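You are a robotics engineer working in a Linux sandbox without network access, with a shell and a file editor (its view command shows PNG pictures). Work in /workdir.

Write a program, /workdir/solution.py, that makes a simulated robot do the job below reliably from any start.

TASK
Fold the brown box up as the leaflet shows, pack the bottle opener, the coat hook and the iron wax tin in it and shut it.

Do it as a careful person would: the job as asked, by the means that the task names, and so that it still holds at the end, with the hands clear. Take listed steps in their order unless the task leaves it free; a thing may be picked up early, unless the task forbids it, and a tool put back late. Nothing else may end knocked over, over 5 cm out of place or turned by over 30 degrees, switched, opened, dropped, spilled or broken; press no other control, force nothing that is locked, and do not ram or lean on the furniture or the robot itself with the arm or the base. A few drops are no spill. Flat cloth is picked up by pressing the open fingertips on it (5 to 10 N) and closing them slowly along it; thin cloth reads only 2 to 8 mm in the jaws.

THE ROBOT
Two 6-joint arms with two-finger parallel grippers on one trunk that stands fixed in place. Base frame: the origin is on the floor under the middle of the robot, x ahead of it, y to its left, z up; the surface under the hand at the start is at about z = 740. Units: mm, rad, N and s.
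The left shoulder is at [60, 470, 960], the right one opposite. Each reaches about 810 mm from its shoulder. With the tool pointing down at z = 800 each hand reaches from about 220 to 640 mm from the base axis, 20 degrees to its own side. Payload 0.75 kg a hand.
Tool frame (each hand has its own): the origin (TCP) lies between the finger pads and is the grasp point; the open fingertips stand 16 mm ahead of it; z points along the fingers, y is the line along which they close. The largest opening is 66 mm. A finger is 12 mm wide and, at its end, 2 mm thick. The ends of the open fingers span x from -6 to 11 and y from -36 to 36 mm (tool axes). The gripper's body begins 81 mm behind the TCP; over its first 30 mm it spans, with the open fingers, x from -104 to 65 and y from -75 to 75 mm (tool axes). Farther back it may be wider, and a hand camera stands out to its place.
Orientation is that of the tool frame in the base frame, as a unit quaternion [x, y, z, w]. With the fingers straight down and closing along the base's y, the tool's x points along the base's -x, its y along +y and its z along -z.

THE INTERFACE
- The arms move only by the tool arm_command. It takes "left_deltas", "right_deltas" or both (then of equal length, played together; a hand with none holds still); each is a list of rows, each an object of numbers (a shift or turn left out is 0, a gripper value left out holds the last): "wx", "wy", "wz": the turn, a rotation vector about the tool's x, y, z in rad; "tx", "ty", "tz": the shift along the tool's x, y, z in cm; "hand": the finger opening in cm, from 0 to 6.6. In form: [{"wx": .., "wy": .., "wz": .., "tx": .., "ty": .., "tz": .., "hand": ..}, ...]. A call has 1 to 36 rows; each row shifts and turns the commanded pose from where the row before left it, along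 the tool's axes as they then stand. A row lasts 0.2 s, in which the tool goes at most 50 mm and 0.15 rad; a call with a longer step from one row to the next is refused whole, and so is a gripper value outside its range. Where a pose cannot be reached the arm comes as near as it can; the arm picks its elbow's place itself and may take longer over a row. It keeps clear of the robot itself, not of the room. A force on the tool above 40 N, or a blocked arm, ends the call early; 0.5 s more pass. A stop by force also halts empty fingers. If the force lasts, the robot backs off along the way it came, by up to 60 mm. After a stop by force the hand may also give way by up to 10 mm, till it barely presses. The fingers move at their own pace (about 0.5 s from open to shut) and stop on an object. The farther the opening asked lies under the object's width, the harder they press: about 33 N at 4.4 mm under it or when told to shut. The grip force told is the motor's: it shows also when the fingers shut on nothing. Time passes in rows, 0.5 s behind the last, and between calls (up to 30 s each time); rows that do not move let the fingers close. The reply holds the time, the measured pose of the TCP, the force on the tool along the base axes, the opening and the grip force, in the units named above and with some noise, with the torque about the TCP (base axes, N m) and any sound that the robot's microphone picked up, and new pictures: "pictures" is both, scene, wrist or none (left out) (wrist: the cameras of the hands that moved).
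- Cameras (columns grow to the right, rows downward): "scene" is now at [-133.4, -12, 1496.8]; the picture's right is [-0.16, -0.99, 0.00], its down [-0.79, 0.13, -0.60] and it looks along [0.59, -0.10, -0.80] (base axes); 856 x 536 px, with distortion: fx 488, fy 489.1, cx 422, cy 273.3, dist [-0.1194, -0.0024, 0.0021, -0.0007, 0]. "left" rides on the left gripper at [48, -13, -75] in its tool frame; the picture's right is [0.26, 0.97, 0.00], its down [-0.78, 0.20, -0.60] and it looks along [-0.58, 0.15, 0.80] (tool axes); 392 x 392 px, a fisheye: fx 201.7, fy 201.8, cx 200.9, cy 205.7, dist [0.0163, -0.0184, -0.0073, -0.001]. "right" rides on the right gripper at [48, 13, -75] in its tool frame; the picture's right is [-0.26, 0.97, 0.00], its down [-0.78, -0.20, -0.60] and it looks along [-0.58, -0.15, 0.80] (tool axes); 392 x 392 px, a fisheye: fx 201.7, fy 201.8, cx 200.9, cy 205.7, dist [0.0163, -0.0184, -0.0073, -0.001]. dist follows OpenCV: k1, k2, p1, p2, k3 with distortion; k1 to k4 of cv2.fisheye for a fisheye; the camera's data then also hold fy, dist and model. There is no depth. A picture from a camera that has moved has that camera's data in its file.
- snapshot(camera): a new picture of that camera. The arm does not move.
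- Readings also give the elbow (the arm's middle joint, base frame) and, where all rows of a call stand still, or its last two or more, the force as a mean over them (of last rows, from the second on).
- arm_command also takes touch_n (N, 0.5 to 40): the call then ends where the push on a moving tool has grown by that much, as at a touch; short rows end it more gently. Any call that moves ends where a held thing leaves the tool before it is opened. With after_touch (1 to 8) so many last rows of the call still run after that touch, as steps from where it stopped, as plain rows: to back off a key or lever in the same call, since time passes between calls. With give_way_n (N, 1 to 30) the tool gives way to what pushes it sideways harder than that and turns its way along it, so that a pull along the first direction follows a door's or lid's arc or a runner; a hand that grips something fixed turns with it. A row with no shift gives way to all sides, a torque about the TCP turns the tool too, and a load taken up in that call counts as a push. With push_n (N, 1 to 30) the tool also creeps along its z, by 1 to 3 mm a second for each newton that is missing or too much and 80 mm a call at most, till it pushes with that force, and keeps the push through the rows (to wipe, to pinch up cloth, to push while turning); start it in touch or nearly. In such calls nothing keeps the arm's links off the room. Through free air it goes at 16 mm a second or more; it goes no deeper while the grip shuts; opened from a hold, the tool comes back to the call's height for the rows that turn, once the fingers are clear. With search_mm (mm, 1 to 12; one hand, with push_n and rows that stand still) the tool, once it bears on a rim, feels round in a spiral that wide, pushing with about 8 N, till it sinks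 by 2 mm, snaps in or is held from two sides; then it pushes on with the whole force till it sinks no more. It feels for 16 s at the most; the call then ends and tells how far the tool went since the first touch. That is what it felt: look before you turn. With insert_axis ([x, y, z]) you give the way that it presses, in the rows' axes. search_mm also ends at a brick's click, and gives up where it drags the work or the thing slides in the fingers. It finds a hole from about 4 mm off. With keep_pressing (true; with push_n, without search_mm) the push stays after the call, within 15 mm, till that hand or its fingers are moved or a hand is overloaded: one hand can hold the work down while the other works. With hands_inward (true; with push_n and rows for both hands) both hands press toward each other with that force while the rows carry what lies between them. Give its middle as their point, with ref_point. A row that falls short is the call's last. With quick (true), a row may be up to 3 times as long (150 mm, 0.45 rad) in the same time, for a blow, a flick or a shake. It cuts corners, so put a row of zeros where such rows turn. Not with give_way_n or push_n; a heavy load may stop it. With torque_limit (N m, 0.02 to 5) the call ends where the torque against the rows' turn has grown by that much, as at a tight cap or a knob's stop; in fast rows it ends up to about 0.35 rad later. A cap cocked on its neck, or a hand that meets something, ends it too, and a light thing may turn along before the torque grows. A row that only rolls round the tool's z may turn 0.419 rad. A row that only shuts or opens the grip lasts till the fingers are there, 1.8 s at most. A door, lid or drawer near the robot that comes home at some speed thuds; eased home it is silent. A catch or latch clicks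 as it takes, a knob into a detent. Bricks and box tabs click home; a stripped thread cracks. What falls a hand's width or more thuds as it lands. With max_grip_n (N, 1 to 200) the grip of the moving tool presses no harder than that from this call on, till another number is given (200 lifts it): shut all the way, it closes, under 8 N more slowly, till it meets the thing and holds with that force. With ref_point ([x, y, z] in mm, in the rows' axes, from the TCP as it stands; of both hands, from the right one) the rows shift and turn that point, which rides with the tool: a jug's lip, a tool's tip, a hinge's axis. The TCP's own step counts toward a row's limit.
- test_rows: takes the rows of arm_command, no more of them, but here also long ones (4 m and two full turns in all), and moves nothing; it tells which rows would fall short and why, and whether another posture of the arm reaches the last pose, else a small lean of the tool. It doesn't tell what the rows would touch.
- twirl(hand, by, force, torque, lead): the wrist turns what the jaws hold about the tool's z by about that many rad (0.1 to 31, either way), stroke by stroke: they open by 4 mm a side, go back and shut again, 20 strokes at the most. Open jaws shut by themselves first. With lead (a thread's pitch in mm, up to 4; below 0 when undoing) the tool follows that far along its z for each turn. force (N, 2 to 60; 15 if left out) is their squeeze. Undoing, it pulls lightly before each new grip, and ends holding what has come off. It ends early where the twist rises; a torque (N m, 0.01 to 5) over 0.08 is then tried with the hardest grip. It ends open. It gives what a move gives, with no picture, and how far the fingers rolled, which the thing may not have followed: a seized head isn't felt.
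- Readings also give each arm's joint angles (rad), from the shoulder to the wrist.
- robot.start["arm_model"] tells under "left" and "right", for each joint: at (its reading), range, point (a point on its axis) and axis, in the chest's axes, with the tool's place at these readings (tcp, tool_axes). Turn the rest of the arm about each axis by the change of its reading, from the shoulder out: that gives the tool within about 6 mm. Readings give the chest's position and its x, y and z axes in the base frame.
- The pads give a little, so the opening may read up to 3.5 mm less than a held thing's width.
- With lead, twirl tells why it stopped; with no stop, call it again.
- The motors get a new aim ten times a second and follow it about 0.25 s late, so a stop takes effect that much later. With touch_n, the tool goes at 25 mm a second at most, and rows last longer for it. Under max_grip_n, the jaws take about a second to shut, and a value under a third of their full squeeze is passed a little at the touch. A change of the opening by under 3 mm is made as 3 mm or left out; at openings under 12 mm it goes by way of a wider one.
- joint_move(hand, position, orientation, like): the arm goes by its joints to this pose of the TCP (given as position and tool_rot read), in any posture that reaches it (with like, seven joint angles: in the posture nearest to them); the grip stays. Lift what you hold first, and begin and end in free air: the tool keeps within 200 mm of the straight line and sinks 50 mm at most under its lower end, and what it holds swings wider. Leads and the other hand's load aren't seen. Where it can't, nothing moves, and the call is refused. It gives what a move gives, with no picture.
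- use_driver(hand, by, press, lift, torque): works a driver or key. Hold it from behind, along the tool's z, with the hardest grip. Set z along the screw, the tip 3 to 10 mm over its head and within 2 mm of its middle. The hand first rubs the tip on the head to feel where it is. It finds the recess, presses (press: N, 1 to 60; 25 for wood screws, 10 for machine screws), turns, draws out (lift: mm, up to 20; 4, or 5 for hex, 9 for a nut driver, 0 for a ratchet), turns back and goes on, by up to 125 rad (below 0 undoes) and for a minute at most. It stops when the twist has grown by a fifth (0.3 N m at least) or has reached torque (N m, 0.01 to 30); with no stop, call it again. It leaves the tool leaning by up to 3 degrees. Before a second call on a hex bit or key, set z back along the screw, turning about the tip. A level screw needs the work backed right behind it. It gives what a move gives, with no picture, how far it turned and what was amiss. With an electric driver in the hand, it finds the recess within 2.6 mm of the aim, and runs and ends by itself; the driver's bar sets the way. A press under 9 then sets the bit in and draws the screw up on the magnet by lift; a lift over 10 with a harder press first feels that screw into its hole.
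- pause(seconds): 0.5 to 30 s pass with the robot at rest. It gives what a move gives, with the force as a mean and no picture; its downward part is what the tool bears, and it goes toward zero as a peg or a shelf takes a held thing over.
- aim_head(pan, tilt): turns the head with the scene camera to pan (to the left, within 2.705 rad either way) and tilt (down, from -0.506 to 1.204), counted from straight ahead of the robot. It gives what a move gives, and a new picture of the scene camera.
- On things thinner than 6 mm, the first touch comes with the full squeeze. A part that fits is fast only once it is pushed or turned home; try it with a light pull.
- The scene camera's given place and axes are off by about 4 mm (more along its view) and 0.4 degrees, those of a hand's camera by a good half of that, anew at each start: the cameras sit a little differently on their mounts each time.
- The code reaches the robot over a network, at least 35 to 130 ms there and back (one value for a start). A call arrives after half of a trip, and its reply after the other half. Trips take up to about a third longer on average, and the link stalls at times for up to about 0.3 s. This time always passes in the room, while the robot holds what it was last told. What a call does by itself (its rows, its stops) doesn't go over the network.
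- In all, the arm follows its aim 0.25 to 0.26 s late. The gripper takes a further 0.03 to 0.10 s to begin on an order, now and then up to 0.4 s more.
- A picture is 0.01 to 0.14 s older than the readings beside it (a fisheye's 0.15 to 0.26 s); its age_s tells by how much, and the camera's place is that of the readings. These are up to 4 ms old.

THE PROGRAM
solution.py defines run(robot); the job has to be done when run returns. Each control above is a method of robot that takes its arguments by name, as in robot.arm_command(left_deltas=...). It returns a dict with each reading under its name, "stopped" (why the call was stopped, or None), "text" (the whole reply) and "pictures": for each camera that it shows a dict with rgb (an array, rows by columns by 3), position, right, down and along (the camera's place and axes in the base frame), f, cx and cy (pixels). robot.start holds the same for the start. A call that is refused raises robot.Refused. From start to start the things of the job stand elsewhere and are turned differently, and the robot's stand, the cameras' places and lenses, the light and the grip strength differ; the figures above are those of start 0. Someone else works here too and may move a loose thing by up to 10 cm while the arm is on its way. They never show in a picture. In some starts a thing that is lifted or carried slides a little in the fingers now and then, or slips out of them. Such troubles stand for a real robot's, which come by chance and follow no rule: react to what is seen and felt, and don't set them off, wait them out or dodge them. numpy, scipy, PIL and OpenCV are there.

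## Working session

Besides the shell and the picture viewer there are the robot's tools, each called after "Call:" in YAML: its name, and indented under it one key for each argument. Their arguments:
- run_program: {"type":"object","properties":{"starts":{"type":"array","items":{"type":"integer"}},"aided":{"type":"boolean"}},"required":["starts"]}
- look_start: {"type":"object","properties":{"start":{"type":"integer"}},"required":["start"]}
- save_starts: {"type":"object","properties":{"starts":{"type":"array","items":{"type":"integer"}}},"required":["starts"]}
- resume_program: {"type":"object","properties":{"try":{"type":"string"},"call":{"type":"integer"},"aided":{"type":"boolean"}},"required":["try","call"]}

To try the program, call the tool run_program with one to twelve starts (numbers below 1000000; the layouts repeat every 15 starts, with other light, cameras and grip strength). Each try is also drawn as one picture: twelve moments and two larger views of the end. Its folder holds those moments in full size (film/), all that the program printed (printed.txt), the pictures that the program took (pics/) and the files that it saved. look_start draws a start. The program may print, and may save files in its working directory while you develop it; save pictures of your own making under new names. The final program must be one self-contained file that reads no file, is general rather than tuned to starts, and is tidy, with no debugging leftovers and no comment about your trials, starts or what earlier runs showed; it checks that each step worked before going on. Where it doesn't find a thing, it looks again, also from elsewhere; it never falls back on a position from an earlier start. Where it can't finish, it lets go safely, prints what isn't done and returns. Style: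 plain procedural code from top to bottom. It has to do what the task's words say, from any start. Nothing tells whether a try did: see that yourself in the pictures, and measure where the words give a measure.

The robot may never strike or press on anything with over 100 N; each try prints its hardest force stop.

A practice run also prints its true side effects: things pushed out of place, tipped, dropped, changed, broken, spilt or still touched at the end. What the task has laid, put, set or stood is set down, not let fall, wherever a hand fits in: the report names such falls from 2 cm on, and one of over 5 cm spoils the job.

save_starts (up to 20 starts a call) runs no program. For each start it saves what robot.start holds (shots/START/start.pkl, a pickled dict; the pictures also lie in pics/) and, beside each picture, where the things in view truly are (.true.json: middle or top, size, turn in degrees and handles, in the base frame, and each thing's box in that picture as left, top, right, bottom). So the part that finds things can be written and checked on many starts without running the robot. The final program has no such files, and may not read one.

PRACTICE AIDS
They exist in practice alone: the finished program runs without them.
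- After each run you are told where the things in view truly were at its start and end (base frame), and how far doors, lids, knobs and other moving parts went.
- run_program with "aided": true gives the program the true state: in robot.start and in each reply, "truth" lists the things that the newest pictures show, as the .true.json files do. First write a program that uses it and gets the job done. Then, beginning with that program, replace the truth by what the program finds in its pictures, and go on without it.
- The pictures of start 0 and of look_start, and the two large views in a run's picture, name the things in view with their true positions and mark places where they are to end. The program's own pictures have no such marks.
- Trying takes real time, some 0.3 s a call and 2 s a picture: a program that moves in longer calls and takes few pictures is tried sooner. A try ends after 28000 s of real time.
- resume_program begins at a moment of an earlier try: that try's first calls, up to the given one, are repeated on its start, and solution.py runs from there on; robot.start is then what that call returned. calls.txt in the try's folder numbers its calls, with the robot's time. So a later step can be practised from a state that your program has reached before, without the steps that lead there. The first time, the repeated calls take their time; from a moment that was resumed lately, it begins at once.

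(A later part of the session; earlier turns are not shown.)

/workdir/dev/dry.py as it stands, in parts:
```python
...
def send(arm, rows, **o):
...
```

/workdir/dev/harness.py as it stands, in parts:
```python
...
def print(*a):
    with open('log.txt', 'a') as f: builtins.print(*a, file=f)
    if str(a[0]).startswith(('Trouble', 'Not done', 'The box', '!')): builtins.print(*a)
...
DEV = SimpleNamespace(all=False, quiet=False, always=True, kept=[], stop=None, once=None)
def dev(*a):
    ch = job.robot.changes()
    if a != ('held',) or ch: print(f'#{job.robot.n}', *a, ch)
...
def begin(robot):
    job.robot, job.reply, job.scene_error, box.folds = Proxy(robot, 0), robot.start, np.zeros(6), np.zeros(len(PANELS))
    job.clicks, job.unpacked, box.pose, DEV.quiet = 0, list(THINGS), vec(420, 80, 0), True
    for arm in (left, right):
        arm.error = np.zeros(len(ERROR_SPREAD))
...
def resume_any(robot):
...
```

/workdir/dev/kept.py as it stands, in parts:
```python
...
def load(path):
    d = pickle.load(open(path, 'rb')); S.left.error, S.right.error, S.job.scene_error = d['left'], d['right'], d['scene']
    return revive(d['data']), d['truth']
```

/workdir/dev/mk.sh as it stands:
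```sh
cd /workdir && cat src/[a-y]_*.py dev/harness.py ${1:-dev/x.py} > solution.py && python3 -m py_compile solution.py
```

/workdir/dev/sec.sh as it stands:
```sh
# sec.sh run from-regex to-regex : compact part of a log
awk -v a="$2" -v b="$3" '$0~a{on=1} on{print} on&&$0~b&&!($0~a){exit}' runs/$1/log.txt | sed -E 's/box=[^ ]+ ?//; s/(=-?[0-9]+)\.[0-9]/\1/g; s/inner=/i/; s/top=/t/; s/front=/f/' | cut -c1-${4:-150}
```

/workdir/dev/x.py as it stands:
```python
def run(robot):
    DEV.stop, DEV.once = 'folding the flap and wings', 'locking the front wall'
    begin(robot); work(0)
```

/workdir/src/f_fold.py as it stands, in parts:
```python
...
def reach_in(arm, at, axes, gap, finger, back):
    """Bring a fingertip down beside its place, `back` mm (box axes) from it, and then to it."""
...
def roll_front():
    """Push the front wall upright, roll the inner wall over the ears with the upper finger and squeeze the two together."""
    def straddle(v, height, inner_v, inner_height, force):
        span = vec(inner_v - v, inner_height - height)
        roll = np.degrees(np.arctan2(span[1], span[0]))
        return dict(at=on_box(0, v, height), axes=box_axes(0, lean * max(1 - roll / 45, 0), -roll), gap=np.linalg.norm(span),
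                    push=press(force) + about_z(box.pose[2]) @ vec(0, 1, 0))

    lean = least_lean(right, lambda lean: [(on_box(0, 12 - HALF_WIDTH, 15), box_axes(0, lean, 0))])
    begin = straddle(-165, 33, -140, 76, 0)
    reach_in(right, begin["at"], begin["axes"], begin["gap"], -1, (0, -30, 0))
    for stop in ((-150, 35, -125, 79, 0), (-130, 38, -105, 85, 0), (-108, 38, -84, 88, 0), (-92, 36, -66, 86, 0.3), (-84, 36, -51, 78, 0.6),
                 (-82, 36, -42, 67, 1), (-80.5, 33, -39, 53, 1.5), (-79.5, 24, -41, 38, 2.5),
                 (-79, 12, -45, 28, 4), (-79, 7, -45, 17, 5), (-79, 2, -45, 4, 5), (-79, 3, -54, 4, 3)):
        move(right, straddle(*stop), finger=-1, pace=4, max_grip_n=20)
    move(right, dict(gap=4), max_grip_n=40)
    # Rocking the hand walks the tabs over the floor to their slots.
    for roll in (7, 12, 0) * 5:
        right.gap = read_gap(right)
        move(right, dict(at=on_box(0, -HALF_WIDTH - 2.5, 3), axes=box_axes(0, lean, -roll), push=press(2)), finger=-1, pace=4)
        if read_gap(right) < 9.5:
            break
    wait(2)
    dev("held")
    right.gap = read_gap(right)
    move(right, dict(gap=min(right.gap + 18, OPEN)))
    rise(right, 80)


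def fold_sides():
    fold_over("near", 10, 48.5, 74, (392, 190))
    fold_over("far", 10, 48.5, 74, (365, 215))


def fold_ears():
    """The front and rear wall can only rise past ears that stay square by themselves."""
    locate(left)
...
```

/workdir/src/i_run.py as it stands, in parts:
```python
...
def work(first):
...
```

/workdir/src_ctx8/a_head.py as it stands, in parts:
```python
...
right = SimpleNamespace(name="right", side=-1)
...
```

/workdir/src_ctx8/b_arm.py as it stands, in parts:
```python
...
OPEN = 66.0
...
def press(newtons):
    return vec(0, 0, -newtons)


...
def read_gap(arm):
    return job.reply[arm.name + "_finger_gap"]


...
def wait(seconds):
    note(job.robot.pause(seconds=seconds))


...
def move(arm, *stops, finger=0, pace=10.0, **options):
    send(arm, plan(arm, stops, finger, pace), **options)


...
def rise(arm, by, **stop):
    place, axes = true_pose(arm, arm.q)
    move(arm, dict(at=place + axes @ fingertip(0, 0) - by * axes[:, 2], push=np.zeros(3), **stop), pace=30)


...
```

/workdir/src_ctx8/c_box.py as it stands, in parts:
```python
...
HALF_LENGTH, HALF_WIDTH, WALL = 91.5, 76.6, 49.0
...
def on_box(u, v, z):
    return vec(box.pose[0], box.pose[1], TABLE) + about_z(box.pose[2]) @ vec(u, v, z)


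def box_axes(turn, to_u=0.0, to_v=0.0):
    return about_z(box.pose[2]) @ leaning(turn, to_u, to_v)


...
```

Call:
run_program:
  starts: [0,3,5,10]
  aided: true

```text
start 0: the program ran to its end; ended at 705 s after 378 calls; force stops 0; side effects: none; picture: runs/066_start0/film.png
truly, at the start (base frame, mm): brown box middle [433.0, 10.0, 741.0], turned -1.0 degrees; bottle opener middle [263.0, -197.0, 748.0], turned 95.0 degrees; brown box inside top [433.0, 11.0, 743.0], turned -1.0 degrees; coat hook middle [492.0, -203.0, 749.0], turned 150.0 degrees; iron wax tin middle [345.0, -226.0, 749.0], turned 75.0 degrees; brown box left side middle [317.0, 11.0, 741.0], turned to 0.0 degrees (shut 90.0, open 0.0); brown box left front ear middle [316.0, -92.0, 741.0], turned to -0.0 degrees (shut 90.0, open 0.0); brown box left back ear middle [318.0, 111.0, 741.0], turned to 0.0 degrees (shut 90.0, open 0.0); brown box front wall middle [432.0, -92.0, 741.0], turned to -0.0 degrees (shut 90.0, open 0.0); brown box back wall middle [434.0, 111.0, 741.0], turned to -0.0 degrees (shut 90.0, open 0.0); brown box wall top middle [431.0, -120.0, 741.0], turned to -0.0 degrees (shut 90.0, open 0.0); brown box inner wall middle [431.0, -147.0, 741.0], turned to -0.0 degrees (shut 90.0, open 0.0); brown box right side middle [549.0, 8.0, 741.0], turned to 0.0 degrees (shut 90.0, open 0.0); brown box left lid wing middle [329.0, 211.0, 741.0], turned to 0.0 degrees (shut 90.0, open 0.0); brown box right front ear middle [548.0, -94.0, 741.0], turned to -0.0 degrees (shut 90.0, open 0.0); brown box lid middle [435.0, 207.0, 741.0], turned to 0.0 degrees (shut 90.0, open 0.0)
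truly, at the end (base frame, mm): brown box middle [364.0, 98.0, 741.0], turned 0.0 degrees; bottle opener middle [263.0, -197.0, 748.0], turned 95.0 degrees; brown box inside top [364.0, 99.0, 743.0], turned 0.0 degrees; coat hook middle [492.0, -203.0, 749.0], turned 150.0 degrees; iron wax tin middle [345.0, -226.0, 749.0], turned 75.0 degrees; brown box lid flap middle [364.0, 386.0, 742.0], turned to 0.2 degrees (shut 90.0, open 0.0); brown box lid middle [364.0, 295.0, 742.0], turned to -0.3 degrees (shut 90.0, open 0.0); brown box left lid wing middle [258.0, 298.0, 742.0], turned to 0.2 degrees (shut 90.0, open 0.0); brown box right lid wing middle [469.0, 298.0, 742.0], turned to 0.2 degrees (shut 90.0, open 0.0); brown box back wall middle [364.0, 199.0, 742.0], turned to 0.2 degrees (shut 90.0, open 0.0); brown box left back ear middle [298.0, 169.0, 768.0], turned to 93.4 degrees (shut 90.0, open 0.0); brown box right back ear middle [429.0, 169.0, 768.0], turned to 92.9 degrees (shut 90.0, open 0.0); brown box left side middle [271.0, 98.0, 766.0], turned to 86.3 degrees (shut 90.0, open 0.0); brown box right side middle [457.0, 98.0, 766.0], turned to 86.4 degrees (shut 90.0, open 0.0); scrap tray middle [377.0, -730.0, 752.0], turned -90.0 degrees; brown box inner wall middle [364.0, 17.0, 792.0], turned to 63.4 degrees (shut 90.0, open 0.0)
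truly, parts that move: brown box left side turns from 90 (shut) to 0 (open) degrees: 0 at the start, 0 to 143.7 on the way, 86.3 at the end; brown box left front ear turns from 90 (shut) to 0 (open) degrees: -0 at the start, -21 to 148 on the way, 86.6 at the end; brown box left back ear turns from 90 (shut) to 0 (open) degrees: 0 at the start, -20.9 to 158.3 on the way, 93.4 at the end; brown box front wall turns from 90 (shut) to 0 (open) degrees: -0 at the start, -1.6 to 91 on the way, 52.5 at the end; brown box back wall turns from 90 (shut) to 0 (open) degrees: -0 at the start, -1.6 to 0.3 on the way, 0.2 at the end; brown box wall top turns from 90 (shut) to 0 (open) degrees: -0 at the start, -0.1 to 98 on the way, 52.7 at the end; brown box inner wall turns from 90 (shut) to 0 (open) degrees: -0 at the start, -1.3 to 110.4 on the way, 63.4 at the end; brown box right side turns from 90 (shut) to 0 (open) degrees: 0 at the start, 0 to 142.9 on the way, 86.4 at the end
Trouble in locking the front wall: the front wall's tabs did not click home
Not done: locking the front wall, folding the flap and wings, raising the rear wall, packing the things, shutting the lid

start 3: the program ran to its end; ended at 685 s after 387 calls; force stops 1, the hardest at 40 N; side effects: none; picture: runs/066_start3/film.png
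truly, at the start (base frame, mm): brown box middle [419.0, 82.0, 741.0], turned -3.0 degrees; bottle opener middle [387.0, -159.0, 748.0], turned -87.0 degrees; brown box inside top [419.0, 84.0, 743.0], turned -3.0 degrees; coat hook middle [484.0, -299.0, 749.0], turned -64.0 degrees; iron wax tin middle [283.0, -265.0, 749.0], turned 41.0 degrees; brown box left side middle [303.0, 87.0, 741.0], turned to 0.0 degrees (shut 90.0, open 0.0); brown box left back ear middle [308.0, 188.0, 741.0], turned to 0.0 degrees (shut 90.0, open 0.0); brown box back wall middle [424.0, 183.0, 741.0], turned to -0.0 degrees (shut 90.0, open 0.0); brown box left front ear middle [299.0, -15.0, 741.0], turned to -0.0 degrees (shut 90.0, open 0.0); brown box front wall middle [415.0, -19.0, 741.0], turned to -0.0 degrees (shut 90.0, open 0.0); brown box wall top middle [414.0, -47.0, 741.0], turned to -0.0 degrees (shut 90.0, open 0.0); brown box left lid wing middle [323.0, 287.0, 741.0], turned to 0.0 degrees (shut 90.0, open 0.0); brown box inner wall middle [413.0, -74.0, 741.0], turned to -0.0 degrees (shut 90.0, open 0.0); brown box lid middle [428.0, 279.0, 741.0], turned to 0.0 degrees (shut 90.0, open 0.0); brown box right side middle [535.0, 77.0, 741.0], turned to 0.0 degrees (shut 90.0, open 0.0); brown box right back ear middle [540.0, 178.0, 741.0], turned to 0.0 degrees (shut 90.0, open 0.0)
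truly, at the end (base frame, mm): brown box middle [364.0, 94.0, 742.0], turned -3.0 degrees; bottle opener middle [387.0, -159.0, 748.0], turned -87.0 degrees; brown box inside top [364.0, 95.0, 743.0], turned -3.0 degrees; coat hook middle [484.0, -299.0, 749.0], turned -64.0 degrees; iron wax tin middle [283.0, -265.0, 749.0], turned 41.0 degrees; brown box lid flap middle [381.0, 382.0, 742.0], turned to 0.0 degrees (shut 90.0, open 0.0); brown box left lid wing middle [270.0, 300.0, 742.0], turned to 0.2 degrees (shut 90.0, open 0.0); brown box lid middle [375.0, 291.0, 741.0], turned to 0.0 degrees (shut 90.0, open 0.0); brown box right lid wing middle [481.0, 287.0, 742.0], turned to 0.2 degrees (shut 90.0, open 0.0); brown box left back ear middle [303.0, 169.0, 767.0], turned to 93.4 degrees (shut 90.0, open 0.0); brown box back wall middle [370.0, 195.0, 742.0], turned to -0.0 degrees (shut 90.0, open 0.0); brown box right back ear middle [433.0, 162.0, 767.0], turned to 92.6 degrees (shut 90.0, open 0.0); brown box left side middle [271.0, 99.0, 766.0], turned to 87.9 degrees (shut 90.0, open 0.0); scrap tray middle [427.0, -680.0, 752.0], turned -90.0 degrees; brown box right side middle [456.0, 88.0, 766.0], turned to 87.9 degrees (shut 90.0, open 0.0); brown box inner wall middle [359.0, 13.0, 791.0], turned to 73.0 degrees (shut 90.0, open 0.0)
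truly, parts that move: brown box left side turns from 90 (shut) to 0 (open) degrees: 0 at the start, 0 to 145 on the way, 87.9 at the end; brown box left back ear turns from 90 (shut) to 0 (open) degrees: 0 at the start, -24.4 to 158.6 on the way, 93.4 at the end; brown box back wall turns from 90 (shut) to 0 (open) degrees: -0 at the start, -1.2 to 10 on the way, -0 at the end; brown box left front ear turns from 90 (shut) to 0 (open) degrees: -0 at the start, -24.5 to 147.7 on the way, 86 at the end; brown box front wall turns from 90 (shut) to 0 (open) degrees: -0 at the start, -1.2 to 91 on the way, 53.8 at the end; brown box wall top turns from 90 (shut) to 0 (open) degrees: -0 at the start, -0.2 to 98.2 on the way, 45.5 at the end; brown box left lid wing turns from 90 (shut) to 0 (open) degrees: 0 at the start, 0 to 0.3 on the way, 0.2 at the end; brown box inner wall turns from 90 (shut) to 0 (open) degrees: -0 at the start, -0 to 132.8 on the way, 73 at the end
Trouble in locking the front wall: the right arm was stopped on its way
Not done: locking the front wall, folding the flap and wings, raising the rear wall, packing the things, shutting the lid

start 5: the program ran to its end; ended at 732 s after 404 calls; force stops 0; side effects: none; picture: runs/066_start5/film.png
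truly, at the start (base frame, mm): brown box middle [367.0, 11.0, 741.0], turned -18.0 degrees; bottle opener middle [563.0, -195.0, 748.0], turned -20.0 degrees; brown box inside top [367.0, 13.0, 743.0], turned -18.0 degrees; coat hook middle [404.0, -214.0, 749.0], turned 166.0 degrees; iron wax tin middle [265.0, -255.0, 749.0], turned 66.0 degrees; brown box right front ear middle [444.0, -123.0, 741.0], turned to -0.0 degrees (shut 90.0, open 0.0); brown box inner wall middle [317.0, -137.0, 741.0], turned to -0.0 degrees (shut 90.0, open 0.0); brown box wall top middle [326.0, -111.0, 741.0], turned to -0.0 degrees (shut 90.0, open 0.0); brown box left side middle [256.0, 48.0, 741.0], turned to 0.0 degrees (shut 90.0, open 0.0); brown box front wall middle [334.0, -85.0, 741.0], turned to -0.0 degrees (shut 90.0, open 0.0); brown box left front ear middle [224.0, -49.0, 741.0], turned to -0.0 degrees (shut 90.0, open 0.0); brown box left back ear middle [288.0, 143.0, 741.0], turned to 0.0 degrees (shut 90.0, open 0.0); brown box back wall middle [399.0, 107.0, 741.0], turned to -0.0 degrees (shut 90.0, open 0.0); brown box right side middle [477.0, -26.0, 741.0], turned to 0.0 degrees (shut 90.0, open 0.0); brown box left lid wing middle [330.0, 235.0, 741.0], turned to 0.0 degrees (shut 90.0, open 0.0); brown box lid middle [429.0, 198.0, 741.0], turned to 0.0 degrees (shut 90.0, open 0.0)
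truly, at the end (base frame, mm): brown box middle [368.0, 105.0, 741.0], turned 0.0 degrees; bottle opener middle [563.0, -195.0, 748.0], turned -20.0 degrees; brown box inside top [368.0, 107.0, 743.0], turned 0.0 degrees; coat hook middle [404.0, -214.0, 749.0], turned 166.0 degrees; iron wax tin middle [265.0, -255.0, 749.0], turned 66.0 degrees; brown box lid flap middle [370.0, 394.0, 742.0], turned to 0.2 degrees (shut 90.0, open 0.0); brown box lid middle [370.0, 303.0, 742.0], turned to -0.1 degrees (shut 90.0, open 0.0); brown box left lid wing middle [264.0, 306.0, 742.0], turned to 0.4 degrees (shut 90.0, open 0.0); brown box right lid wing middle [475.0, 305.0, 742.0], turned to 0.2 degrees (shut 90.0, open 0.0); brown box left back ear middle [304.0, 177.0, 766.0], turned to 93.3 degrees (shut 90.0, open 0.0); brown box back wall middle [369.0, 207.0, 742.0], turned to 0.0 degrees (shut 90.0, open 0.0); brown box right back ear middle [433.0, 176.0, 766.0], turned to 93.6 degrees (shut 90.0, open 0.0); brown box left side middle [276.0, 106.0, 766.0], turned to 89.7 degrees (shut 90.0, open 0.0); brown box right side middle [460.0, 105.0, 766.0], turned to 89.7 degrees (shut 90.0, open 0.0); brown box wall top middle [367.0, 32.0, 792.0], turned to 69.7 degrees (shut 90.0, open 0.0); brown box inner wall middle [367.0, 36.0, 769.0], turned to 108.4 degrees (shut 90.0, open 0.0)
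truly, parts that move: brown box right front ear turns from 90 (shut) to 0 (open) degrees: -0 at the start, -23.2 to 147.6 on the way, 89.6 at the end; brown box inner wall turns from 90 (shut) to 0 (open) degrees: -0 at the start, -1.5 to 109.4 on the way, 108.4 at the end; brown box wall top turns from 90 (shut) to 0 (open) degrees: -0 at the start, -0.2 to 98.2 on the way, 69.7 at the end; brown box left side turns from 90 (shut) to 0 (open) degrees: 0 at the start, 0 to 145.4 on the way, 89.7 at the end; brown box front wall turns from 90 (shut) to 0 (open) degrees: -0 at the start, -1.3 to 90.7 on the way, 89.8 at the end; brown box left front ear turns from 90 (shut) to 0 (open) degrees: -0 at the start, -25.3 to 147.7 on the way, 89.6 at the end; brown box left back ear turns from 90 (shut) to 0 (open) degrees: 0 at the start, -25.3 to 158.2 on the way, 93.3 at the end; brown box back wall turns from 90 (shut) to 0 (open) degrees: -0 at the start, -1.5 to 0.2 on the way, 0 at the end
Trouble in locking the front wall: the front wall's tabs did not click home
Not done: locking the front wall, folding the flap and wings, raising the rear wall, packing the things, shutting the lid

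start 10: the program ran to its end; ended at 775 s after 434 calls; force stops 0; side effects: none; picture: runs/066_start10/film.png
truly, at the start (base frame, mm): brown box middle [406.0, 96.0, 741.0], turned 34.0 degrees; bottle opener middle [322.0, -144.0, 748.0], turned 157.0 degrees; brown box inside top [405.0, 97.0, 743.0], turned 34.0 degrees; coat hook middle [400.0, -255.0, 749.0], turned -89.0 degrees; iron wax tin middle [521.0, -321.0, 749.0], turned 31.0 degrees; brown box back wall middle [350.0, 180.0, 741.0], turned to -0.0 degrees (shut 90.0, open 0.0); brown box left back ear middle [254.0, 115.0, 741.0], turned to 0.0 degrees (shut 90.0, open 0.0); brown box left side middle [310.0, 31.0, 741.0], turned to 0.0 degrees (shut 90.0, open 0.0); brown box left front ear middle [367.0, -54.0, 741.0], turned to -0.0 degrees (shut 90.0, open 0.0); brown box lid middle [297.0, 260.0, 741.0], turned to -0.0 degrees (shut 90.0, open 0.0); brown box left lid wing middle [207.0, 204.0, 741.0], turned to 0.0 degrees (shut 90.0, open 0.0); brown box front wall middle [462.0, 11.0, 741.0], turned to -0.0 degrees (shut 90.0, open 0.0); brown box right back ear middle [447.0, 244.0, 741.0], turned to 0.0 degrees (shut 90.0, open 0.0); brown box right side middle [503.0, 160.0, 741.0], turned to 0.0 degrees (shut 90.0, open 0.0); brown box inner wall middle [493.0, -35.0, 741.0], turned to -0.0 degrees (shut 90.0, open 0.0); brown box wall top middle [478.0, -12.0, 741.0], turned to -0.0 degrees (shut 90.0, open 0.0)
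truly, at the end (base frame, mm): brown box middle [364.0, 99.0, 741.0], turned 0.0 degrees; bottle opener middle [322.0, -144.0, 748.0], turned 157.0 degrees; brown box inside top [365.0, 101.0, 743.0], turned 0.0 degrees; coat hook middle [400.0, -255.0, 749.0], turned -89.0 degrees; iron wax tin middle [521.0, -321.0, 749.0], turned 31.0 degrees; brown box lid flap middle [367.0, 388.0, 742.0], turned to 0.3 degrees (shut 90.0, open 0.0); brown box lid middle [366.0, 296.0, 742.0], turned to -0.1 degrees (shut 90.0, open 0.0); brown box left lid wing middle [260.0, 300.0, 742.0], turned to 0.2 degrees (shut 90.0, open 0.0); brown box right lid wing middle [472.0, 299.0, 742.0], turned to 0.4 degrees (shut 90.0, open 0.0); brown box left back ear middle [301.0, 171.0, 766.0], turned to 92.7 degrees (shut 90.0, open 0.0); brown box back wall middle [365.0, 200.0, 742.0], turned to 0.1 degrees (shut 90.0, open 0.0); brown box right back ear middle [429.0, 170.0, 766.0], turned to 92.6 degrees (shut 90.0, open 0.0); brown box left side middle [273.0, 100.0, 766.0], turned to 90.1 degrees (shut 90.0, open 0.0); scrap tray middle [427.0, -680.0, 752.0], turned -90.0 degrees; brown box right side middle [456.0, 98.0, 766.0], turned to 89.9 degrees (shut 90.0, open 0.0); brown box wall top middle [364.0, 26.0, 792.0], turned to 69.8 degrees (shut 90.0, open 0.0)
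truly, parts that move: brown box back wall turns from 90 (shut) to 0 (open) degrees: -0 at the start, -0.3 to 0.6 on the way, 0.1 at the end; brown box left back ear turns from 90 (shut) to 0 (open) degrees: 0 at the start, -26.6 to 158 on the way, 92.7 at the end; brown box left side turns from 90 (shut) to 0 (open) degrees: 0 at the start, 0 to 146 on the way, 90.1 at the end; brown box left front ear turns from 90 (shut) to 0 (open) degrees: -0 at the start, -26.6 to 148 on the way, 89.6 at the end; brown box lid turns from 90 (shut) to 0 (open) degrees: -0 at the start, -0.2 to 0.2 on the way, -0.1 at the end; brown box left lid wing turns from 90 (shut) to 0 (open) degrees: 0 at the start, 0 to 0.3 on the way, 0.2 at the end; brown box front wall turns from 90 (shut) to 0 (open) degrees: -0 at the start, -2.1 to 90.9 on the way, 89.7 at the end; brown box right back ear turns from 90 (shut) to 0 (open) degrees: 0 at the start, -19.7 to 157.5 on the way, 92.6 at the end
Trouble in locking the front wall: the front wall's tabs did not click home
Not done: locking the front wall, folding the flap and wings, raising the rear wall, packing the things, shutting the lid
```

```bash
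cd /workdir; grep -h MARK runs/066_start*/log.txt | grep -v "MARK [123] " | cut -c1-200; for s in 0 3 5 10; do echo == $s; sh dev/sec.sh 066_start$s 'MARK 6' 'Not done' 130 | grep -v seen | tail -n +5; done
```

```text
MARK 4 call=207 t=345 
MARK 5 call=266 t=503 box=368,118,1/1/0 nbe=93.7 nfe=86.6 near=85.5 fbe=93.2 ffe=86.1 far=85.2
MARK 6 call=333 t=619 
MARK 4 call=240 t=389 
MARK 5 call=299 t=540 box=369,113,1/-1/0 nbe=93.1 nfe=86.8 near=86.2 fbe=93.2 ffe=86.5 far=85.2
MARK 6 call=392 t=697 
MARK 4 call=196 t=309 
MARK 5 call=255 t=461 box=370,112,1/-1/0 nbe=93.9 nfe=86.9 near=86.1 fbe=93.0 ffe=86.9 far=84.7
MARK 6 call=331 t=590 
MARK 4 call=225 t=374 
MARK 5 call=284 t=527 box=370,119,1/0/0 nbe=93.6 nfe=86.1 near=86.3 fbe=93.9 ffe=85.4 far=86.3
MARK 6 call=353 t=642 
== 0
 352r [-0 -137 57] e[0 1 1] F1 g49.6/0 f51
 353r [0 -118 62] e[1 1 -0] F4 g53.5/0 f63
 354r [0 -96 63] e[1 1 1] F3 g56.6/0 f75 i2 t18
 355r [0 -79 61] e[2 0 1] F2 g56.6/0 f86 nfe=89 ffe=89 far=84 t20
 356r [-0 -67 57] e[2 -0 1] F-2 g53.2/0 f90 i8 nfe=91 ffe=92 t30
 357r [-0 -62 52] e[2 0 2] F4 g50.1/0 i11 nfe=99 ffe=97 t49
 358r [0 -60 43] e[3 2 5] F6 g45.9/0 i13 nfe=98 ffe=98 t66
 359r [0 -60 31] e[3 4 9] F8 g40.9/0 i35 nfe=96 ffe=96 far=86
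 360r [0 -62 20] e[4 4 14] F9 g36.1/4 i36 nfe=94 near=87 ffe=94 far=87 t76
 361r [0 -62 12] e[-1 3 -0] F5 g35.8/2 i45 nfe=91 near=90 ffe=91 far=90 t98
 362r [-0 -62 3] e[-3 4 -2] F4 g35.3/1 i50 nfe=89 ffe=89
 363r [0 -67 4] e[-4 4 -2] F-5 g25.8/6 f88 i62 t96
 364r [0 -67 4] e[-4 -1 -2] F-3 g14.6/26 i99 t72
 365r [-0 -72 4] e[-4 2 -2] F-3 g9.8/10 f89 i109 t71
 366r [0 -74 4] e[-4 5 -2] F-5 g13.2/33 i107
 367r [-0 -73 3] e[-4 -1 -1] F4 g9.8/33 i109 near=88 far=88 t69
 368r [-0 -74 4] e[-5 1 -1] F-2 g9.0/34 i110 t69
 370r [-0 -74 4] e[-4 1 -1] F-3 g27.7/1 f88 i96 t70
 371r [-0 -84 83] e[3 1 2] F-3 g27.4/0 f52 i63 nfe=86 near=86 ffe=86 far=86 t52
Trouble in locking the front wall: the front wall's tabs did not click home
#374 where ['lock_front:928'] 
Not done: locking the front wall, folding the flap and wings, raising the rear wall, packing the things, shutting the lid
== 3
 350r [0 -138 57] e[-2 1 2] F3 g50.0/0 f51
 351r [0 -118 62] e[-0 0 1] F2 g52.9/0 f63
 352r [-0 -96 63] e[1 1 1] F3 g55.8/0 f76 t16
 353r [-0 -79 61] e[0 -0 1] F3 g55.8/0 f86 i7 nfe=89 ffe=89 t17
 354r [-0 -68 57] e[1 -1 -0] F-2 g52.6/0 f90 i13 nfe=93 ffe=92 t29
 355r [0 -62 52] e[3 -1 0] F5 g52.2/0 i15 nfe=99 ffe=96 t49
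 356r [-0 -60 43] e[3 2 5] F5 g46.4/0 nfe=96 ffe=98 t66
 357r [0 -60 31] e[4 4 8] F8 g42.1/3 i29 nfe=95 near=86 ffe=95 far=86 t72
 358 stop [-0.2, 1.7, 4.2] [375.6, 149.0, 764.7] [372.8, 26.4, 791.0]
 358r [-0 -62 20] e[5 1 15] F2 g37.8/1 i26 nfe=93 near=88 ffe=93 far=88 t84 stopped in row 5 (right hand): the held thing left the
 359 joint_move [-2.2, -1.6, 18.8] [375.6, 149.0, 764.2] [372.9, 26.7, 791.4] []
 360 joint_move [-2.6, -0.9, 19.1] [375.6, 149.0, 764.2] [373.1, 27.2, 791.3] []
 361r [-0 -62 20] e[5 2 15] F5 g37.8/0 i25
 362r [-0 -62 12] e[3 2 2] F7 g34.6/2 i44 nfe=91 near=90 ffe=91 far=90 t98
 363r [0 -62 3] e[-1 4 -2] F5 g38.2/18 f88 i46 nfe=89 ffe=89 t93
 364r [0 -67 3] e[-2 7 -2] F-6 g37.8/17 i48 t91
 365r [0 -67 3] e[-3 6 -2] F-6 g36.4/27 f87 i56 t86
 366r [-0 -61 5] e[-2 -4 -4] F-2 g24.8/31 f88 i107 t50
 367r [0 -67 6] e[-3 0 -3] F-5 g22.0/28 back=1 f89 i124 t36
 368r [0 -68 3] e[-2 1 -0] F2 g22.3/31 back=0 i117 t41
 369r [-0 -68 4] e[-2 1 -3] F-6 g21.6/28 i125 t35
 370r [-0 -69 5] e[-2 2 -3] F-6 g20.9/26 back=1 i129 t32
 371r [-0 -69 3] e[-2 1 -1] F3 g21.6/32 back=0 i123 t36
 372r [-0 -68 4] e[-2 1 -3] F-5 g20.9/32 i129 t31
 373r [0 -69 5] e[-2 1 -3] F-5 g20.2/30 back=1 f90 i132 t30
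 374r [-0 -69 3] e[-2 1 -1] F3 g20.9/32 back=0 i127 t32
 375r [-0 -69 4] e[-2 1 -3] F-5 g20.5/30 i131 t29
 376r [0 -69 5] e[-2 1 -3] F-5 g20.2/29 back=1
 377r [-0 -69 3] e[-2 1 -1] F4 g20.5/32 back=0 i128 t32
 378r [-0 -69 4] e[-2 1 -3] F-4 g20.2/30 i132 t29
 379r [-0 -69 5] e[-2 1 -3] F-4 g19.8/29 back=1
 380r [0 -69 3] e[-2 1 -1] F3 g20.5/31 back=0 i128 t31
 382r [0 -69 3] e[1 -0 -0] F2 g38.9/0 f87 i100 t52
 383 stop [-0.6, -1.9, 2.9] [375.2, 143.3, 770.9] [360.0, 22.3, 784.4]
 383r [0 -69 83] e[-6 -4 -55] F-1 g39.2/2 back=10 i108 t47 stopped in row 3 (right hand): the force on the tool passed its limit a
Trouble in locking the front wall: the right arm was stopped on its way
#383 where ['lock_front:922', 'roll_front:873', 'rise:311', 'move:279', 'send:233'] 
 384r [0 -69 83] e[-3 -1 48] F1 g63.0/0 back=-0 f53 i73 nfe=86 near=88 ffe=86 far=88 t45 right hand out of reach, approached as fa
 385l [0 42 6] e[2 61 106] F-2 g29.5/0 
 386 joint_move [4.0, -2.0, -3.3] [374.8, 211.3, 870.9] [329.7, -398.0, 995.1] []
 387 joint_move [-0.7, -1.2, -2.0] [326.1, 398.7, 989.7] [329.5, -398.1, 994.9] []
Not done: locking the front wall, folding the flap and wings, raising the rear wall, packing the things, shutting the lid
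== 5
 372r [0 -138 57] e[0 1 0] F2 g49.8/0 f51
 373r [0 -118 62] e[1 -0 -0] F2 g52.7/0 f64
 374r [0 -96 63] e[1 0 -0] F2 g55.6/0 f76 i2 nfe=87 t17
 375r [0 -79 61] e[1 1 -1] F2 g55.6/0 f88 nfe=89 ffe=89 t18
 376r [0 -68 57] e[2 -0 -1] F-1 g52.3/0 f90 i9 nfe=91 ffe=91 t32
 377r [0 -62 51] e[2 -1 0] F4 g52.3/0 i11 nfe=94 ffe=93 t52
 378r [0 -60 43] e[3 2 3] F4 g46.4/0 i11 nfe=95 ffe=96 far=86 t70
 379r [-0 -60 31] e[3 4 4] F5 g41.8/2 i13 nfe=94 near=89 ffe=94 far=89 t91
 380 stop [1.2, 0.3, 2.1] [368.1, 152.8, 758.2] [373.5, 34.4, 786.3]
 380r [0 -62 20] e[3 3 10] F2 g37.8/4 f89 i17 nfe=90 near=90 ffe=90 far=90 t97 stopped in row 5 (right hand): the held thing left 
 381 joint_move [0.2, -4.1, 15.8] [368.1, 153.0, 757.9] [373.5, 34.6, 786.5] []
 382 joint_move [0.9, 0.8, 1.8] [368.3, 152.6, 758.4] [373.5, 34.6, 786.5] ['stopped (right hand): the held thing left the tool; t
 383r [0 -62 20] e[2 4 10] F1 g37.8/4 nfe=89 ffe=89
 384 stop [-0.7, 0.4, 1.8] [368.4, 152.9, 758.3] [374.5, 38.1, 779.3]
 384r [0 -62 12] e[5 5 11] F2 g37.2/3 i30 stopped in row 3 (right hand): the held thing left the tool; the commanded pose is now t
 385 joint_move [0.6, -5.3, 14.8] [368.4, 153.0, 758.0] [374.5, 38.3, 779.4] []
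 386 joint_move [1.6, -5.6, 15.1] [368.4, 153.0, 758.0] [371.4, 37.9, 770.9] []
 387r [0 -62 12] e[1 4 1] F4 g36.8/2 i42
 388r [0 -62 3] e[-4 5 -2] F4 g35.5/9 i48
 389 stop [0.3, 0.1, 1.0] [368.4, 152.6, 758.4] [362.6, 37.6, 758.4]
 389r [0 -67 4] e[-6 3 -1] F-0 g25.4/2 f88 i71 t88 stopped in row 4 (right hand): the held thing left the tool; the commanded pose
 390 joint_move [1.5, -4.4, 16.2] [368.3, 152.9, 758.0] [363.0, 37.7, 758.0] []
 391 joint_move [1.5, -5.1, 16.3] [368.3, 153.0, 758.0] [362.4, 37.3, 760.7] []
 392r [0 -67 4] e[-6 3 1] F-2 g24.6/2 i72
 393r [-0 -67 4] e[-4 -1 1] F4 g10.7/18 f89 i107 t69
 394r [0 -74 4] e[-4 5 1] F0 g9.4/30 i109 t70
 396r [0 -74 4] e[-2 0 -2] F-2 g27.7/0 t69
 397r [0 -84 83] e[2 3 3] F-2 g27.7/0 i108
Trouble in locking the front wall: the front wall's tabs did not click home
#400 where ['lock_front:928'] 
Not done: locking the front wall, folding the flap and wings, raising the rear wall, packing the things, shutting the lid
== 10
 411r [0 -138 57] e[-1 2 1] F3 g50.0/0 f51
 412r [-0 -117 62] e[-0 1 0] F3 g52.9/0 f63
 413r [-0 -96 63] e[0 1 2] F3 g55.9/0 f75 i2 t21
 414r [-0 -79 61] e[0 1 1] F2 g55.9/0 f85 i3 nfe=89 ffe=88 t23
 415r [-0 -68 57] e[1 1 2] F-2 g52.5/0 f90 i7 nfe=93 ffe=92 t34
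 416r [-0 -62 52] e[2 1 3] F5 g49.6/0 i11 nfe=97 ffe=95 t49
 417r [-0 -60 43] e[2 2 6] F5 g45.8/1 i11 nfe=96 ffe=97 far=85 t67
 418r [-0 -60 31] e[2 3 7] F8 g41.2/1 i17 near=88 ffe=96 far=88 t83
 419r [0 -62 20] e[3 3 9] F3 g38.0/3 nfe=92 near=90 ffe=92 far=90 t98
 420r [0 -62 12] e[1 2 1] F4 g35.3/1 i43 nfe=91 ffe=91
 421r [0 -62 3] e[-2 3 -2] F4 g34.9/6 i49 nfe=89 ffe=89
 422r [-0 -66 4] e[-2 3 -2] F-4 g25.8/6 f88 i61 t97
 423r [-0 -66 4] e[-2 -1 -2] F-2 g17.6/26 i91 t77
 424r [-0 -70 4] e[-2 -1 -2] F-5 g9.2/21 f89 i109 t70
 426r [-0 -70 4] e[-0 -3 -2] F-1 g27.3/0 i108 t69
 427r [-0 -80 83] e[2 2 2] F-1 g27.3/0 
Trouble in locking the front wall: the front wall's tabs did not click home
#430 where ['lock_front:928'] 
Not done: locking the front wall, folding the flap and wings, raising the rear wall, packing the things, shutting the lid
```

```bash
cd /workdir; python3 dev/curls.py 'near|far|top' runs/066_start* | cut -c1-190
```

```text
== runs/066_start0
near i13 s0 f1 l0: (2.5 -0.3 @-3.0) |59.9/8  |59.6/8 near=4 |59.4/8 near=10 |53.8/8 near=56 => near:29.6 near=29.7
near i18 s1 f30 l0: |56.8/7  |48.2/8 near=65 |34.7/0 near=100 |23.0/0 near=115 |12.3/0 near=132 |9.8/14 near=139 => near:86.8 near=84.9
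far i13 s0 f-0 l0: (1.7 -1.2 @-2.9) |61.6/8  |61.3/8 far=4 |60.8/10 far=11 |41.2/0 far=10 => far:9.6
far i14 s0 f10 l0: (1.7 -1.2 @-3.4) |61.3/9  |61.0/8 far=15 |60.2/8 far=22 |50.4/8 far=69 => far:40.9 near=84.2 far=37.3
far i22 s1 f41 l0: |58.8/6  |41.7/2 far=82 |39.5/0 far=102 |28.3/0 far=115 |17.9/0 far=130 |14.6/8 far=137 |13.4/8 far=140 => far:86.3 far=84.8
top i10 s0 f-0 l0: (2.8 0.1 @-2.9) |61.6/8  |61.3/8 i2 t2 |61.0/9 i5 t6 |55.4/6 i14 t28 => top:6.5 inner=-1.1 top=8.7
top i10 s0 f6 l0: (2.7 0.1 @-3.2) |57.7/8  |57.4/10 i0 t11 |57.1/8 i3 t14 |51.5/7 i14 t33 => top:11.9 inner=-1.3 top=13.5
== runs/066_start10
near i13 s0 f0 l0: (2.9 -0.1 @-2.8) |62.4/9  |62.2/8 near=4 |61.7/9 near=11 |44.1/0 near=5 => near:4.2
near i13 s0 f4 l0: (3.0 0.0 @-3.0) |59.8/8  |59.4/9 near=9 |59.0/8 near=16 |52.7/9 near=63 => near:30.0 near=33.6
near i18 s1 f30 l0: |52.5/3 near=41 |35.7/0 near=85 |32.8/0 near=105 |20.2/0 near=120 |12.2/7 near=138 |11.3/10 near=141 => near:86.7 near=85.7
far i13 s0 f1 l0: (3.0 0.3 @-2.5) |61.7/8  |61.5/8 far=4 |61.1/8 far=11 |43.3/0 far=2 => far:2.2
far i13 s0 f2 l0: (3.3 0.5 @-3.0) |59.8/8  |59.6/9 far=7 |59.2/8 far=13 |45.8/10 far=50 => far:22.9 far=24.4
far i16 s0 f23 l0: (3.0 0.3 @-2.9) |56.1/10 near=85 |47.2/5 far=33 |46.2/1 far=40 |43.7/0 far=79 => far:46.6 far=43.6
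far i22 s1 f47 l0: |60.9/5  |40.1/0 far=82 |38.2/0 far=101 |28.3/0 far=113 |18.7/0 far=125 |12.8/8 far=137 |12.2/9 far=139 => far:86.9 far=84.8
top i10 s0 f0 l0: |65.9/0 t0 (3.2 0.5 @-3.2) |59.0/8  |58.8/9 i2 t3 |58.6/9 i5 t6 |52.5/5 i14 t26 => top:6.3 inner=-1.1 top=7.6
top i10 s0 f6 l0: (3.3 0.7 @-3.1) |60.3/9  |60.1/9 i0 t10 |59.6/8 i3 t14 |51.2/5 i13 t32 => top:10.8 inner=-1.4 top=12.7
top i10 s0 f11 l0: (3.2 0.5 @-3.0) |61.5/9  |61.3/8 i0 t14 |60.9/8 i3 t19 |48.7/9 i12 t38 => top:14.1 inner=-1.3 top=16.7
== runs/066_start3
near i13 s0 f0 l0: (3.1 0.3 @-2.8) |62.6/8 near=3 |62.3/9 near=11 |55.4/9 near=58 => near:29.6 near=30.7
near i18 s1 f30 l0: |58.3/5  |48.6/3 near=67 |34.9/0 near=102 |22.3/0 near=117 |13.0/0 near=135 |11.9/9 near=139 => near:86.9 near=85.6
far i13 s0 f0 l0: (2.5 -0.2 @-3.1) |62.6/8  |62.3/8 far=4 |61.9/9 far=11 |43.6/0 far=8 => far:7.7
far i14 s0 f8 l0: (2.4 -0.3 @-3.3) |60.5/8  |60.1/9 far=12 |59.8/9 far=20 |50.0/8 far=64 => far:42.6 near=84.8 far=34.3
far i22 s1 f43 l0: |59.0/6  |41.0/3 far=80 |38.5/0 far=100 |27.4/0 far=114 |16.2/0 far=129 |13.0/9 far=137 |11.9/9 far=139 => far:86.4 far=84.3
top i10 s0 f-0 l0: (3.2 0.3 @-3.0) |60.1/8  |60.1/9 i2 t2 |59.8/8 i5 t5 |53.6/7 i15 t26 => top:7.1 front=-1.2 inner=1.1 top=6.8
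top i10 s0 f7 l0: |64.4/0 f-0 (3.3 0.4 @-3.0) |56.9/8  |56.5/9 i2 t9 |56.2/8 i4 t12 |49.7/10 i16 far=89 t29 => top:14.0 inner=3.1 far=84.8 top=11.8
== runs/066_start5
near i13 s0 f1 l0: (2.3 -0.4 @-2.7) |61.7/8  |61.5/9 near=4 |61.3/9 near=10 |40.9/0 near=2 => near:1.9
near i13 s0 f2 l0: (2.4 -0.3 @-2.5) |61.7/9  |61.5/9 near=6 |61.1/10 near=12 |54.6/8 near=60 => near:33.9 near=31.8
near i19 s1 f34 l0: |56.3/4 near=35 |39.5/0 near=80 |33.8/0 near=103 |21.8/0 near=118 |12.6/3 near=132 |12.2/1 near=136 |11.1/9 near=139 => near:87.6 near=85.8
far i13 s0 f-0 l0: (2.1 -0.8 @-2.8) |62.2/9  |62.2/9 far=4 |61.5/9 far=11 |42.8/0 far=5 => far:5.3
far i14 s0 f5 l0: (1.9 -0.9 @-2.5) |61.7/8  |61.3/10 far=10 |60.9/8 far=16 |50.6/8 far=60 => far:25.5 far=31.8
far i16 s1 f26 l0: |61.7/6 near=85 |43.3/4 far=59 |36.1/5 far=78 |27.9/1 far=93 |25.6/0 far=96 |14.3/0 far=112 |5.0/0 far=123 => far:73.0 far=71.7
far i22 s1 f73 l0: |58.8/6  |40.1/0 far=83 |38.6/0 far=101 |26.9/0 far=116 |16.6/0 far=131 |13.2/8 far=138 |12.6/8 far=141 => far:87.2 far=85.8
top i10 s0 f1 l0: (2.7 0.2 @-3.0) |58.4/9 t0 |58.2/9 i2 t2 |58.0/8 i5 t5 |49.8/6 i14 t24 => top:5.5 inner=-1.5 top=7.4
top i10 s0 f5 l0: (2.9 0.2 @-3.2) |55.6/9  |55.4/8 i0 t9 |55.2/9 i2 t13 |50.2/9 i14 t31 => top:11.5 inner=-1.4 top=12.6
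```

```bash
cd /workdir; ls runs/048_start0 | head -20; tail -45 runs/048_start0/printed.txt | cut -c1-190; ls runs/066_start5/film
```

```text
calls.txt
film
film.png
mark_front.pkl
pics
printed.txt
solution.py
 428r [-0 -92 33] e[-0 1 0] F2 g65.5/0 inner=11.6 nfe=66.4
 429r [-0 -89 44] e[0 3 2] F-3 g65.8/1 front=33.8 nfe=69.4 near=78.5 ffe=65.8 far=75.6
 430r [0 -83 52] e[0 0 -2] F-6 g65.8/2 front=40.9 nfe=71.4 near=76.2 ffe=68.2 far=72.9
 431r [-0 -76 58] e[0 -1 -2] F-4 g66.1/2 front=50.8 nfe=74.5 near=73.6 ffe=73.7 top=75.3
 432r [0 -67 62] e[1 -1 -0] F3 g66.1/1 front=65.1 nfe=81.4 ffe=81.8 top=67.5
 433r [0 -58 65] e[1 -1 0] F3 g65.8/2 front=78.2 inner=10.6 nfe=94.7 ffe=95.2 top=61.3
 434r [0 -61 59] e[2 -3 -2] F2 g52.6/0 nfe=92.4 ffe=92.8 top=59.5
 435r [0 -61 50] e[3 0 2] F3 g44.5/2 front=82.7 inner=12.7 nfe=100.9 near=79.2 ffe=100.7 far=79.3 top=67.1
 436r [0 -61 38] e[2 -0 -1] F5 g44.2/1 front=80.5 inner=15.6 nfe=88.9 near=89.2 ffe=88.9 far=89.2 top=89.2
 437r [0 -61 29] e[3 1 3] F8 g44.2/1 front=81.2 inner=22.8 near=89.9 far=89.9 top=88.2
 438 stop [0.5, 2.3, 4.0] [366.4, 146.2, 761.2] [372.4, 29.7, 779.6]
 438r [-0 -62 21] e[2 4 2] F1 g38.9/2 front=86.2 inner=41.8 top=86.8 stopped in row 3 (right hand): the held thing left the tool; the commanded pose is now the measured one
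 441r [-0 -62 21] e[2 4 2] F4 g38.6/1 box=367,101,0/0/0 top=88.3
 442r [0 -62 12] e[-2 3 -1] F4 g35.8/1 front=88.4 inner=48.2 top=97.5
 443r [0 -62 3] e[-6 6 -2] F4 g35.0/8 inner=49.2
 444r [0 -67 4] e[-6 5 -1] F-6 g26.0/7 inner=61.4
 445r [0 -67 4] e[-6 5 -1] F-6 g24.6/29 box=367,100,1/0/0 inner=64.5 top=95.3
 446r [0 -67 5] e[-6 2 -2] F-4 g16.2/32 box=367,101,0/0/0 inner=95.3 top=75.2
 447r [-0 -71 5] e[-6 4 -2] F-4 g13.2/22 front=89.5 inner=105.9 top=70.0
 448r [-0 -73 5] e[-6 7 -2] F-6 g16.2/31 box=366,100,0/0/0 inner=103.1 top=69.1
 449r [-0 -71 6] e[-6 6 -2] F-5 g19.0/33 box=366,99,1/0/0 inner=102.1 top=66.5
 450r [0 -70 5] e[-7 1 -2] F3 g15.4/29 box=365,98,0/0/0 inner=97.9 top=73.7
 451r [-0 -71 3] e[-6 3 -1] F4 g14.8/28 box=366,98,0/0/0 inner=99.2 top=73.0
 452r [0 -72 4] e[-6 1 -1] F-1 g10.4/13 inner=108.7 top=69.6
 453r [0 -74 4] e[-6 5 -2] F-5 g12.9/33 inner=106.4
 454r [0 -73 3] e[-6 1 -1] F5 g10.9/34 box=365,97,0/0/0
 455r [0 -74 4] e[-6 2 -1] F-1 g8.7/33 box=366,98,0/0/0 inner=109.5 top=70.6
 457r [0 -74 4] e[-1 -1 -1] F-3 g26.9/0 inner=97.3 top=81.8 heard: click, click
MARK front call=463 box=366,98,0/0/0 front=89.5 inner=97.3 nbe=67.4 nfe=89.6 near=89.8 fbe=66.4 ffe=89.6 far=89.8 top=81.8
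00_0s.png
01_37s.png
02_85s.png
03_123s.png
04_186s.png
05_242s.png
06_337s.png
07_375s.png
08_460s.png
09_542s.png
10_642s.png
11_732s.png
```

```bash
cd /workdir; python3 - <<'E'
p='src/f_fold.py'; s=open(p).read()
old=s[s.index("    begin = straddle(-165"):s.index("def fold_sides")]
new='''    begin = straddle(-165, 33, -140, 76, 0)
    reach_in(right, begin["at"], begin["axes"], begin["gap"], -1, (0, -30, 0))
    move(right, *(straddle(*stop) for stop in ((-150, 35, -125, 79, 0), (-130, 38, -105, 85, 0), (-108, 38, -84, 88, 0),
                                              (-92, 36, -66, 86, 0.3), (-85, 36, -51, 78, 0.6))), finger=-1, pace=4, max_grip_n=20)
    for stop in ((-83, 36, -42, 67, 1), (-81.5, 35, -38, 53, 1.5), (-80.5, 30, -37, 39, 2.5), (-80, 25, -40, 29, 3), (-79.5, 20, -45.5, 21, 3),
                 (-79, 15, -54, 15, 3)):
        move(right, straddle(*stop), finger=-1, pace=4)
    move(right, dict(gap=4), max_grip_n=40)
    # Rocking the hand walks the tabs over the floor to their slots.
    for roll in (6, -3) * 5:
        right.gap = read_gap(right)
        if right.gap < 9.5:
            break
        move(right, dict(at=on_box(0, -HALF_WIDTH - 2.5, 15), axes=box_axes(0, lean, -roll), push=press(1)), finger=-1, pace=4)
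    right.gap = read_gap(right)
    move(right, dict(at=on_box(0, -HALF_WIDTH - 2.5, 15), axes=box_axes(0, lean, 0), push=press(1)), finger=-1, pace=4)
    wait(2)
    send(right, [{}] * 5, max_grip_n=6)
    move(right, dict(at=on_box(0, -HALF_WIDTH - 2.5, 10), push=press(8)), finger=-1, pace=2)
    move(right, dict(at=on_box(0, -HALF_WIDTH - 2.5, 5), push=press(10)), finger=-1, pace=2)
    dev("held")
    right.gap = read_gap(right)
    move(right, dict(gap=min(right.gap + 18, OPEN), push=press(0)), max_grip_n=20)
    rise(right, 80)


'''
s=s.replace(old,new)
open(p,'w').write(s)
open('dev/x.py','w').write("def run(robot):\n    DEV.stop, DEV.once = 'folding the flap and wings', 'locking the front wall'\n    work(resume_any(robot))\n")
E
sh dev/mk.sh
```

```text
(no output)
```

Call:
resume_program:
  try: "066_start3"
  call: 331
  aided: true

```text
start 3: the program crashed; ended at 590 s after 0 calls; force stops 0; side effects: none; picture: runs/067_start3/film.png
truly, at the start (base frame, mm): brown box middle [419.0, 82.0, 741.0], turned -3.0 degrees; bottle opener middle [387.0, -159.0, 748.0], turned -87.0 degrees; brown box inside top [419.0, 84.0, 743.0], turned -3.0 degrees; coat hook middle [484.0, -299.0, 749.0], turned -64.0 degrees; iron wax tin middle [283.0, -265.0, 749.0], turned 41.0 degrees; brown box left side middle [303.0, 87.0, 741.0], turned to 0.0 degrees (shut 90.0, open 0.0); brown box left back ear middle [308.0, 188.0, 741.0], turned to 0.0 degrees (shut 90.0, open 0.0); brown box back wall middle [424.0, 183.0, 741.0], turned to -0.0 degrees (shut 90.0, open 0.0); brown box left front ear middle [299.0, -15.0, 741.0], turned to -0.0 degrees (shut 90.0, open 0.0); brown box front wall middle [415.0, -19.0, 741.0], turned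 to -0.0 degrees (shut 90.0, open 0.0); brown box wall top middle [414.0, -47.0, 741.0], turned to -0.0 degrees (shut 90.0, open 0.0); brown box left lid wing middle [323.0, 287.0, 741.0], turned to 0.0 degrees (shut 90.0, open 0.0); brown box inner wall middle [413.0, -74.0, 741.0], turned to -0.0 degrees (shut 90.0, open 0.0); brown box lid middle [428.0, 279.0, 741.0], turned to 0.0 degrees (shut 90.0, open 0.0); brown box right side middle [535.0, 77.0, 741.0], turned to 0.0 degrees (shut 90.0, open 0.0); brown box right back ear middle [540.0, 178.0, 741.0], turned to 0.0 degrees (shut 90.0, open 0.0)
truly, at the end (base frame, mm): brown box middle [365.0, 166.0, 741.0], turned -1.0 degrees; bottle opener middle [387.0, -159.0, 748.0], turned -87.0 degrees; brown box inside top [366.0, 168.0, 743.0], turned -1.0 degrees; coat hook middle [484.0, -299.0, 749.0], turned -64.0 degrees; iron wax tin middle [283.0, -265.0, 749.0], turned 41.0 degrees; brown box left back ear middle [301.0, 239.0, 768.0], turned to 93.4 degrees (shut 90.0, open 0.0); brown box right back ear middle [434.0, 236.0, 768.0], turned to 92.6 degrees (shut 90.0, open 0.0); brown box back wall middle [368.0, 267.0, 742.0], turned to 0.0 degrees (shut 90.0, open 0.0); brown box left side middle [272.0, 168.0, 766.0], turned to 85.9 degrees (shut 90.0, open 0.0); brown box right side middle [459.0, 164.0, 766.0], turned to 84.6 degrees (shut 90.0, open 0.0); brown box lid middle [370.0, 363.0, 742.0], turned to -0.1 degrees (shut 90.0, open 0.0); brown box left lid wing middle [264.0, 369.0, 742.0], turned to 0.2 degrees (shut 90.0, open 0.0); brown box right lid wing middle [476.0, 364.0, 742.0], turned to 0.2 degrees (shut 90.0, open 0.0); brown box left front ear middle [300.0, 93.0, 768.0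], turned to 87.2 degrees (shut 90.0, open 0.0); brown box right front ear middle [428.0, 90.0, 769.0], turned to 87.4 degrees (shut 90.0, open 0.0); brown box front wall middle [363.0, 73.0, 759.0], turned to 46.8 degrees (shut 90.0, open 0.0)
truly, parts that move: brown box left side turns from 90 (shut) to 0 (open) degrees: 0 at the start, 0 to 145 on the way, 85.9 at the end; brown box left back ear turns from 90 (shut) to 0 (open) degrees: 0 at the start, -24.4 to 158.6 on the way, 93.4 at the end; brown box back wall turns from 90 (shut) to 0 (open) degrees: -0 at the start, -1.2 to 0.2 on the way, 0 at the end; brown box left front ear turns from 90 (shut) to 0 (open) degrees: -0 at the start, -24.5 to 147.7 on the way, 87.2 at the end; brown box front wall turns from 90 (shut) to 0 (open) degrees: -0 at the start, -1.2 to 85.3 on the way, 46.8 at the end; brown box wall top turns from 90 (shut) to 0 (open) degrees: -0 at the start, -0.2 to 29.8 on the way, 14.3 at the end; brown box left lid wing turns from 90 (shut) to 0 (open) degrees: 0 at the start, 0 to 0.3 on the way, 0.2 at the end; brown box inner wall turns from 90 (shut) to 0 (open) degrees: -0 at the start, -0 to 16.6 on the way, 5.8 at the end
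no mark
```

```bash
cd /workdir; cat runs/067_start3/printed.txt | tail -5; sed -n 329,333p runs/066_start3/calls.txt | cut -c1-150; python3 - <<'E'
import pickle,glob
for p in sorted(glob.glob('runs/066_start3/mark_6.pkl')):
    d=pickle.load(open(p,'rb')); print(d[0], d[4]['reply']['time'], d[4]['reply']['left_position'])
E
```

```text
no mark
329 589.6 s pause
330 589.8 s snapshot
331 589.9 s snapshot
332 591.1 s pause
333 591.2 s snapshot
331 589.6 [374.5, 252.2, 846.2]
```

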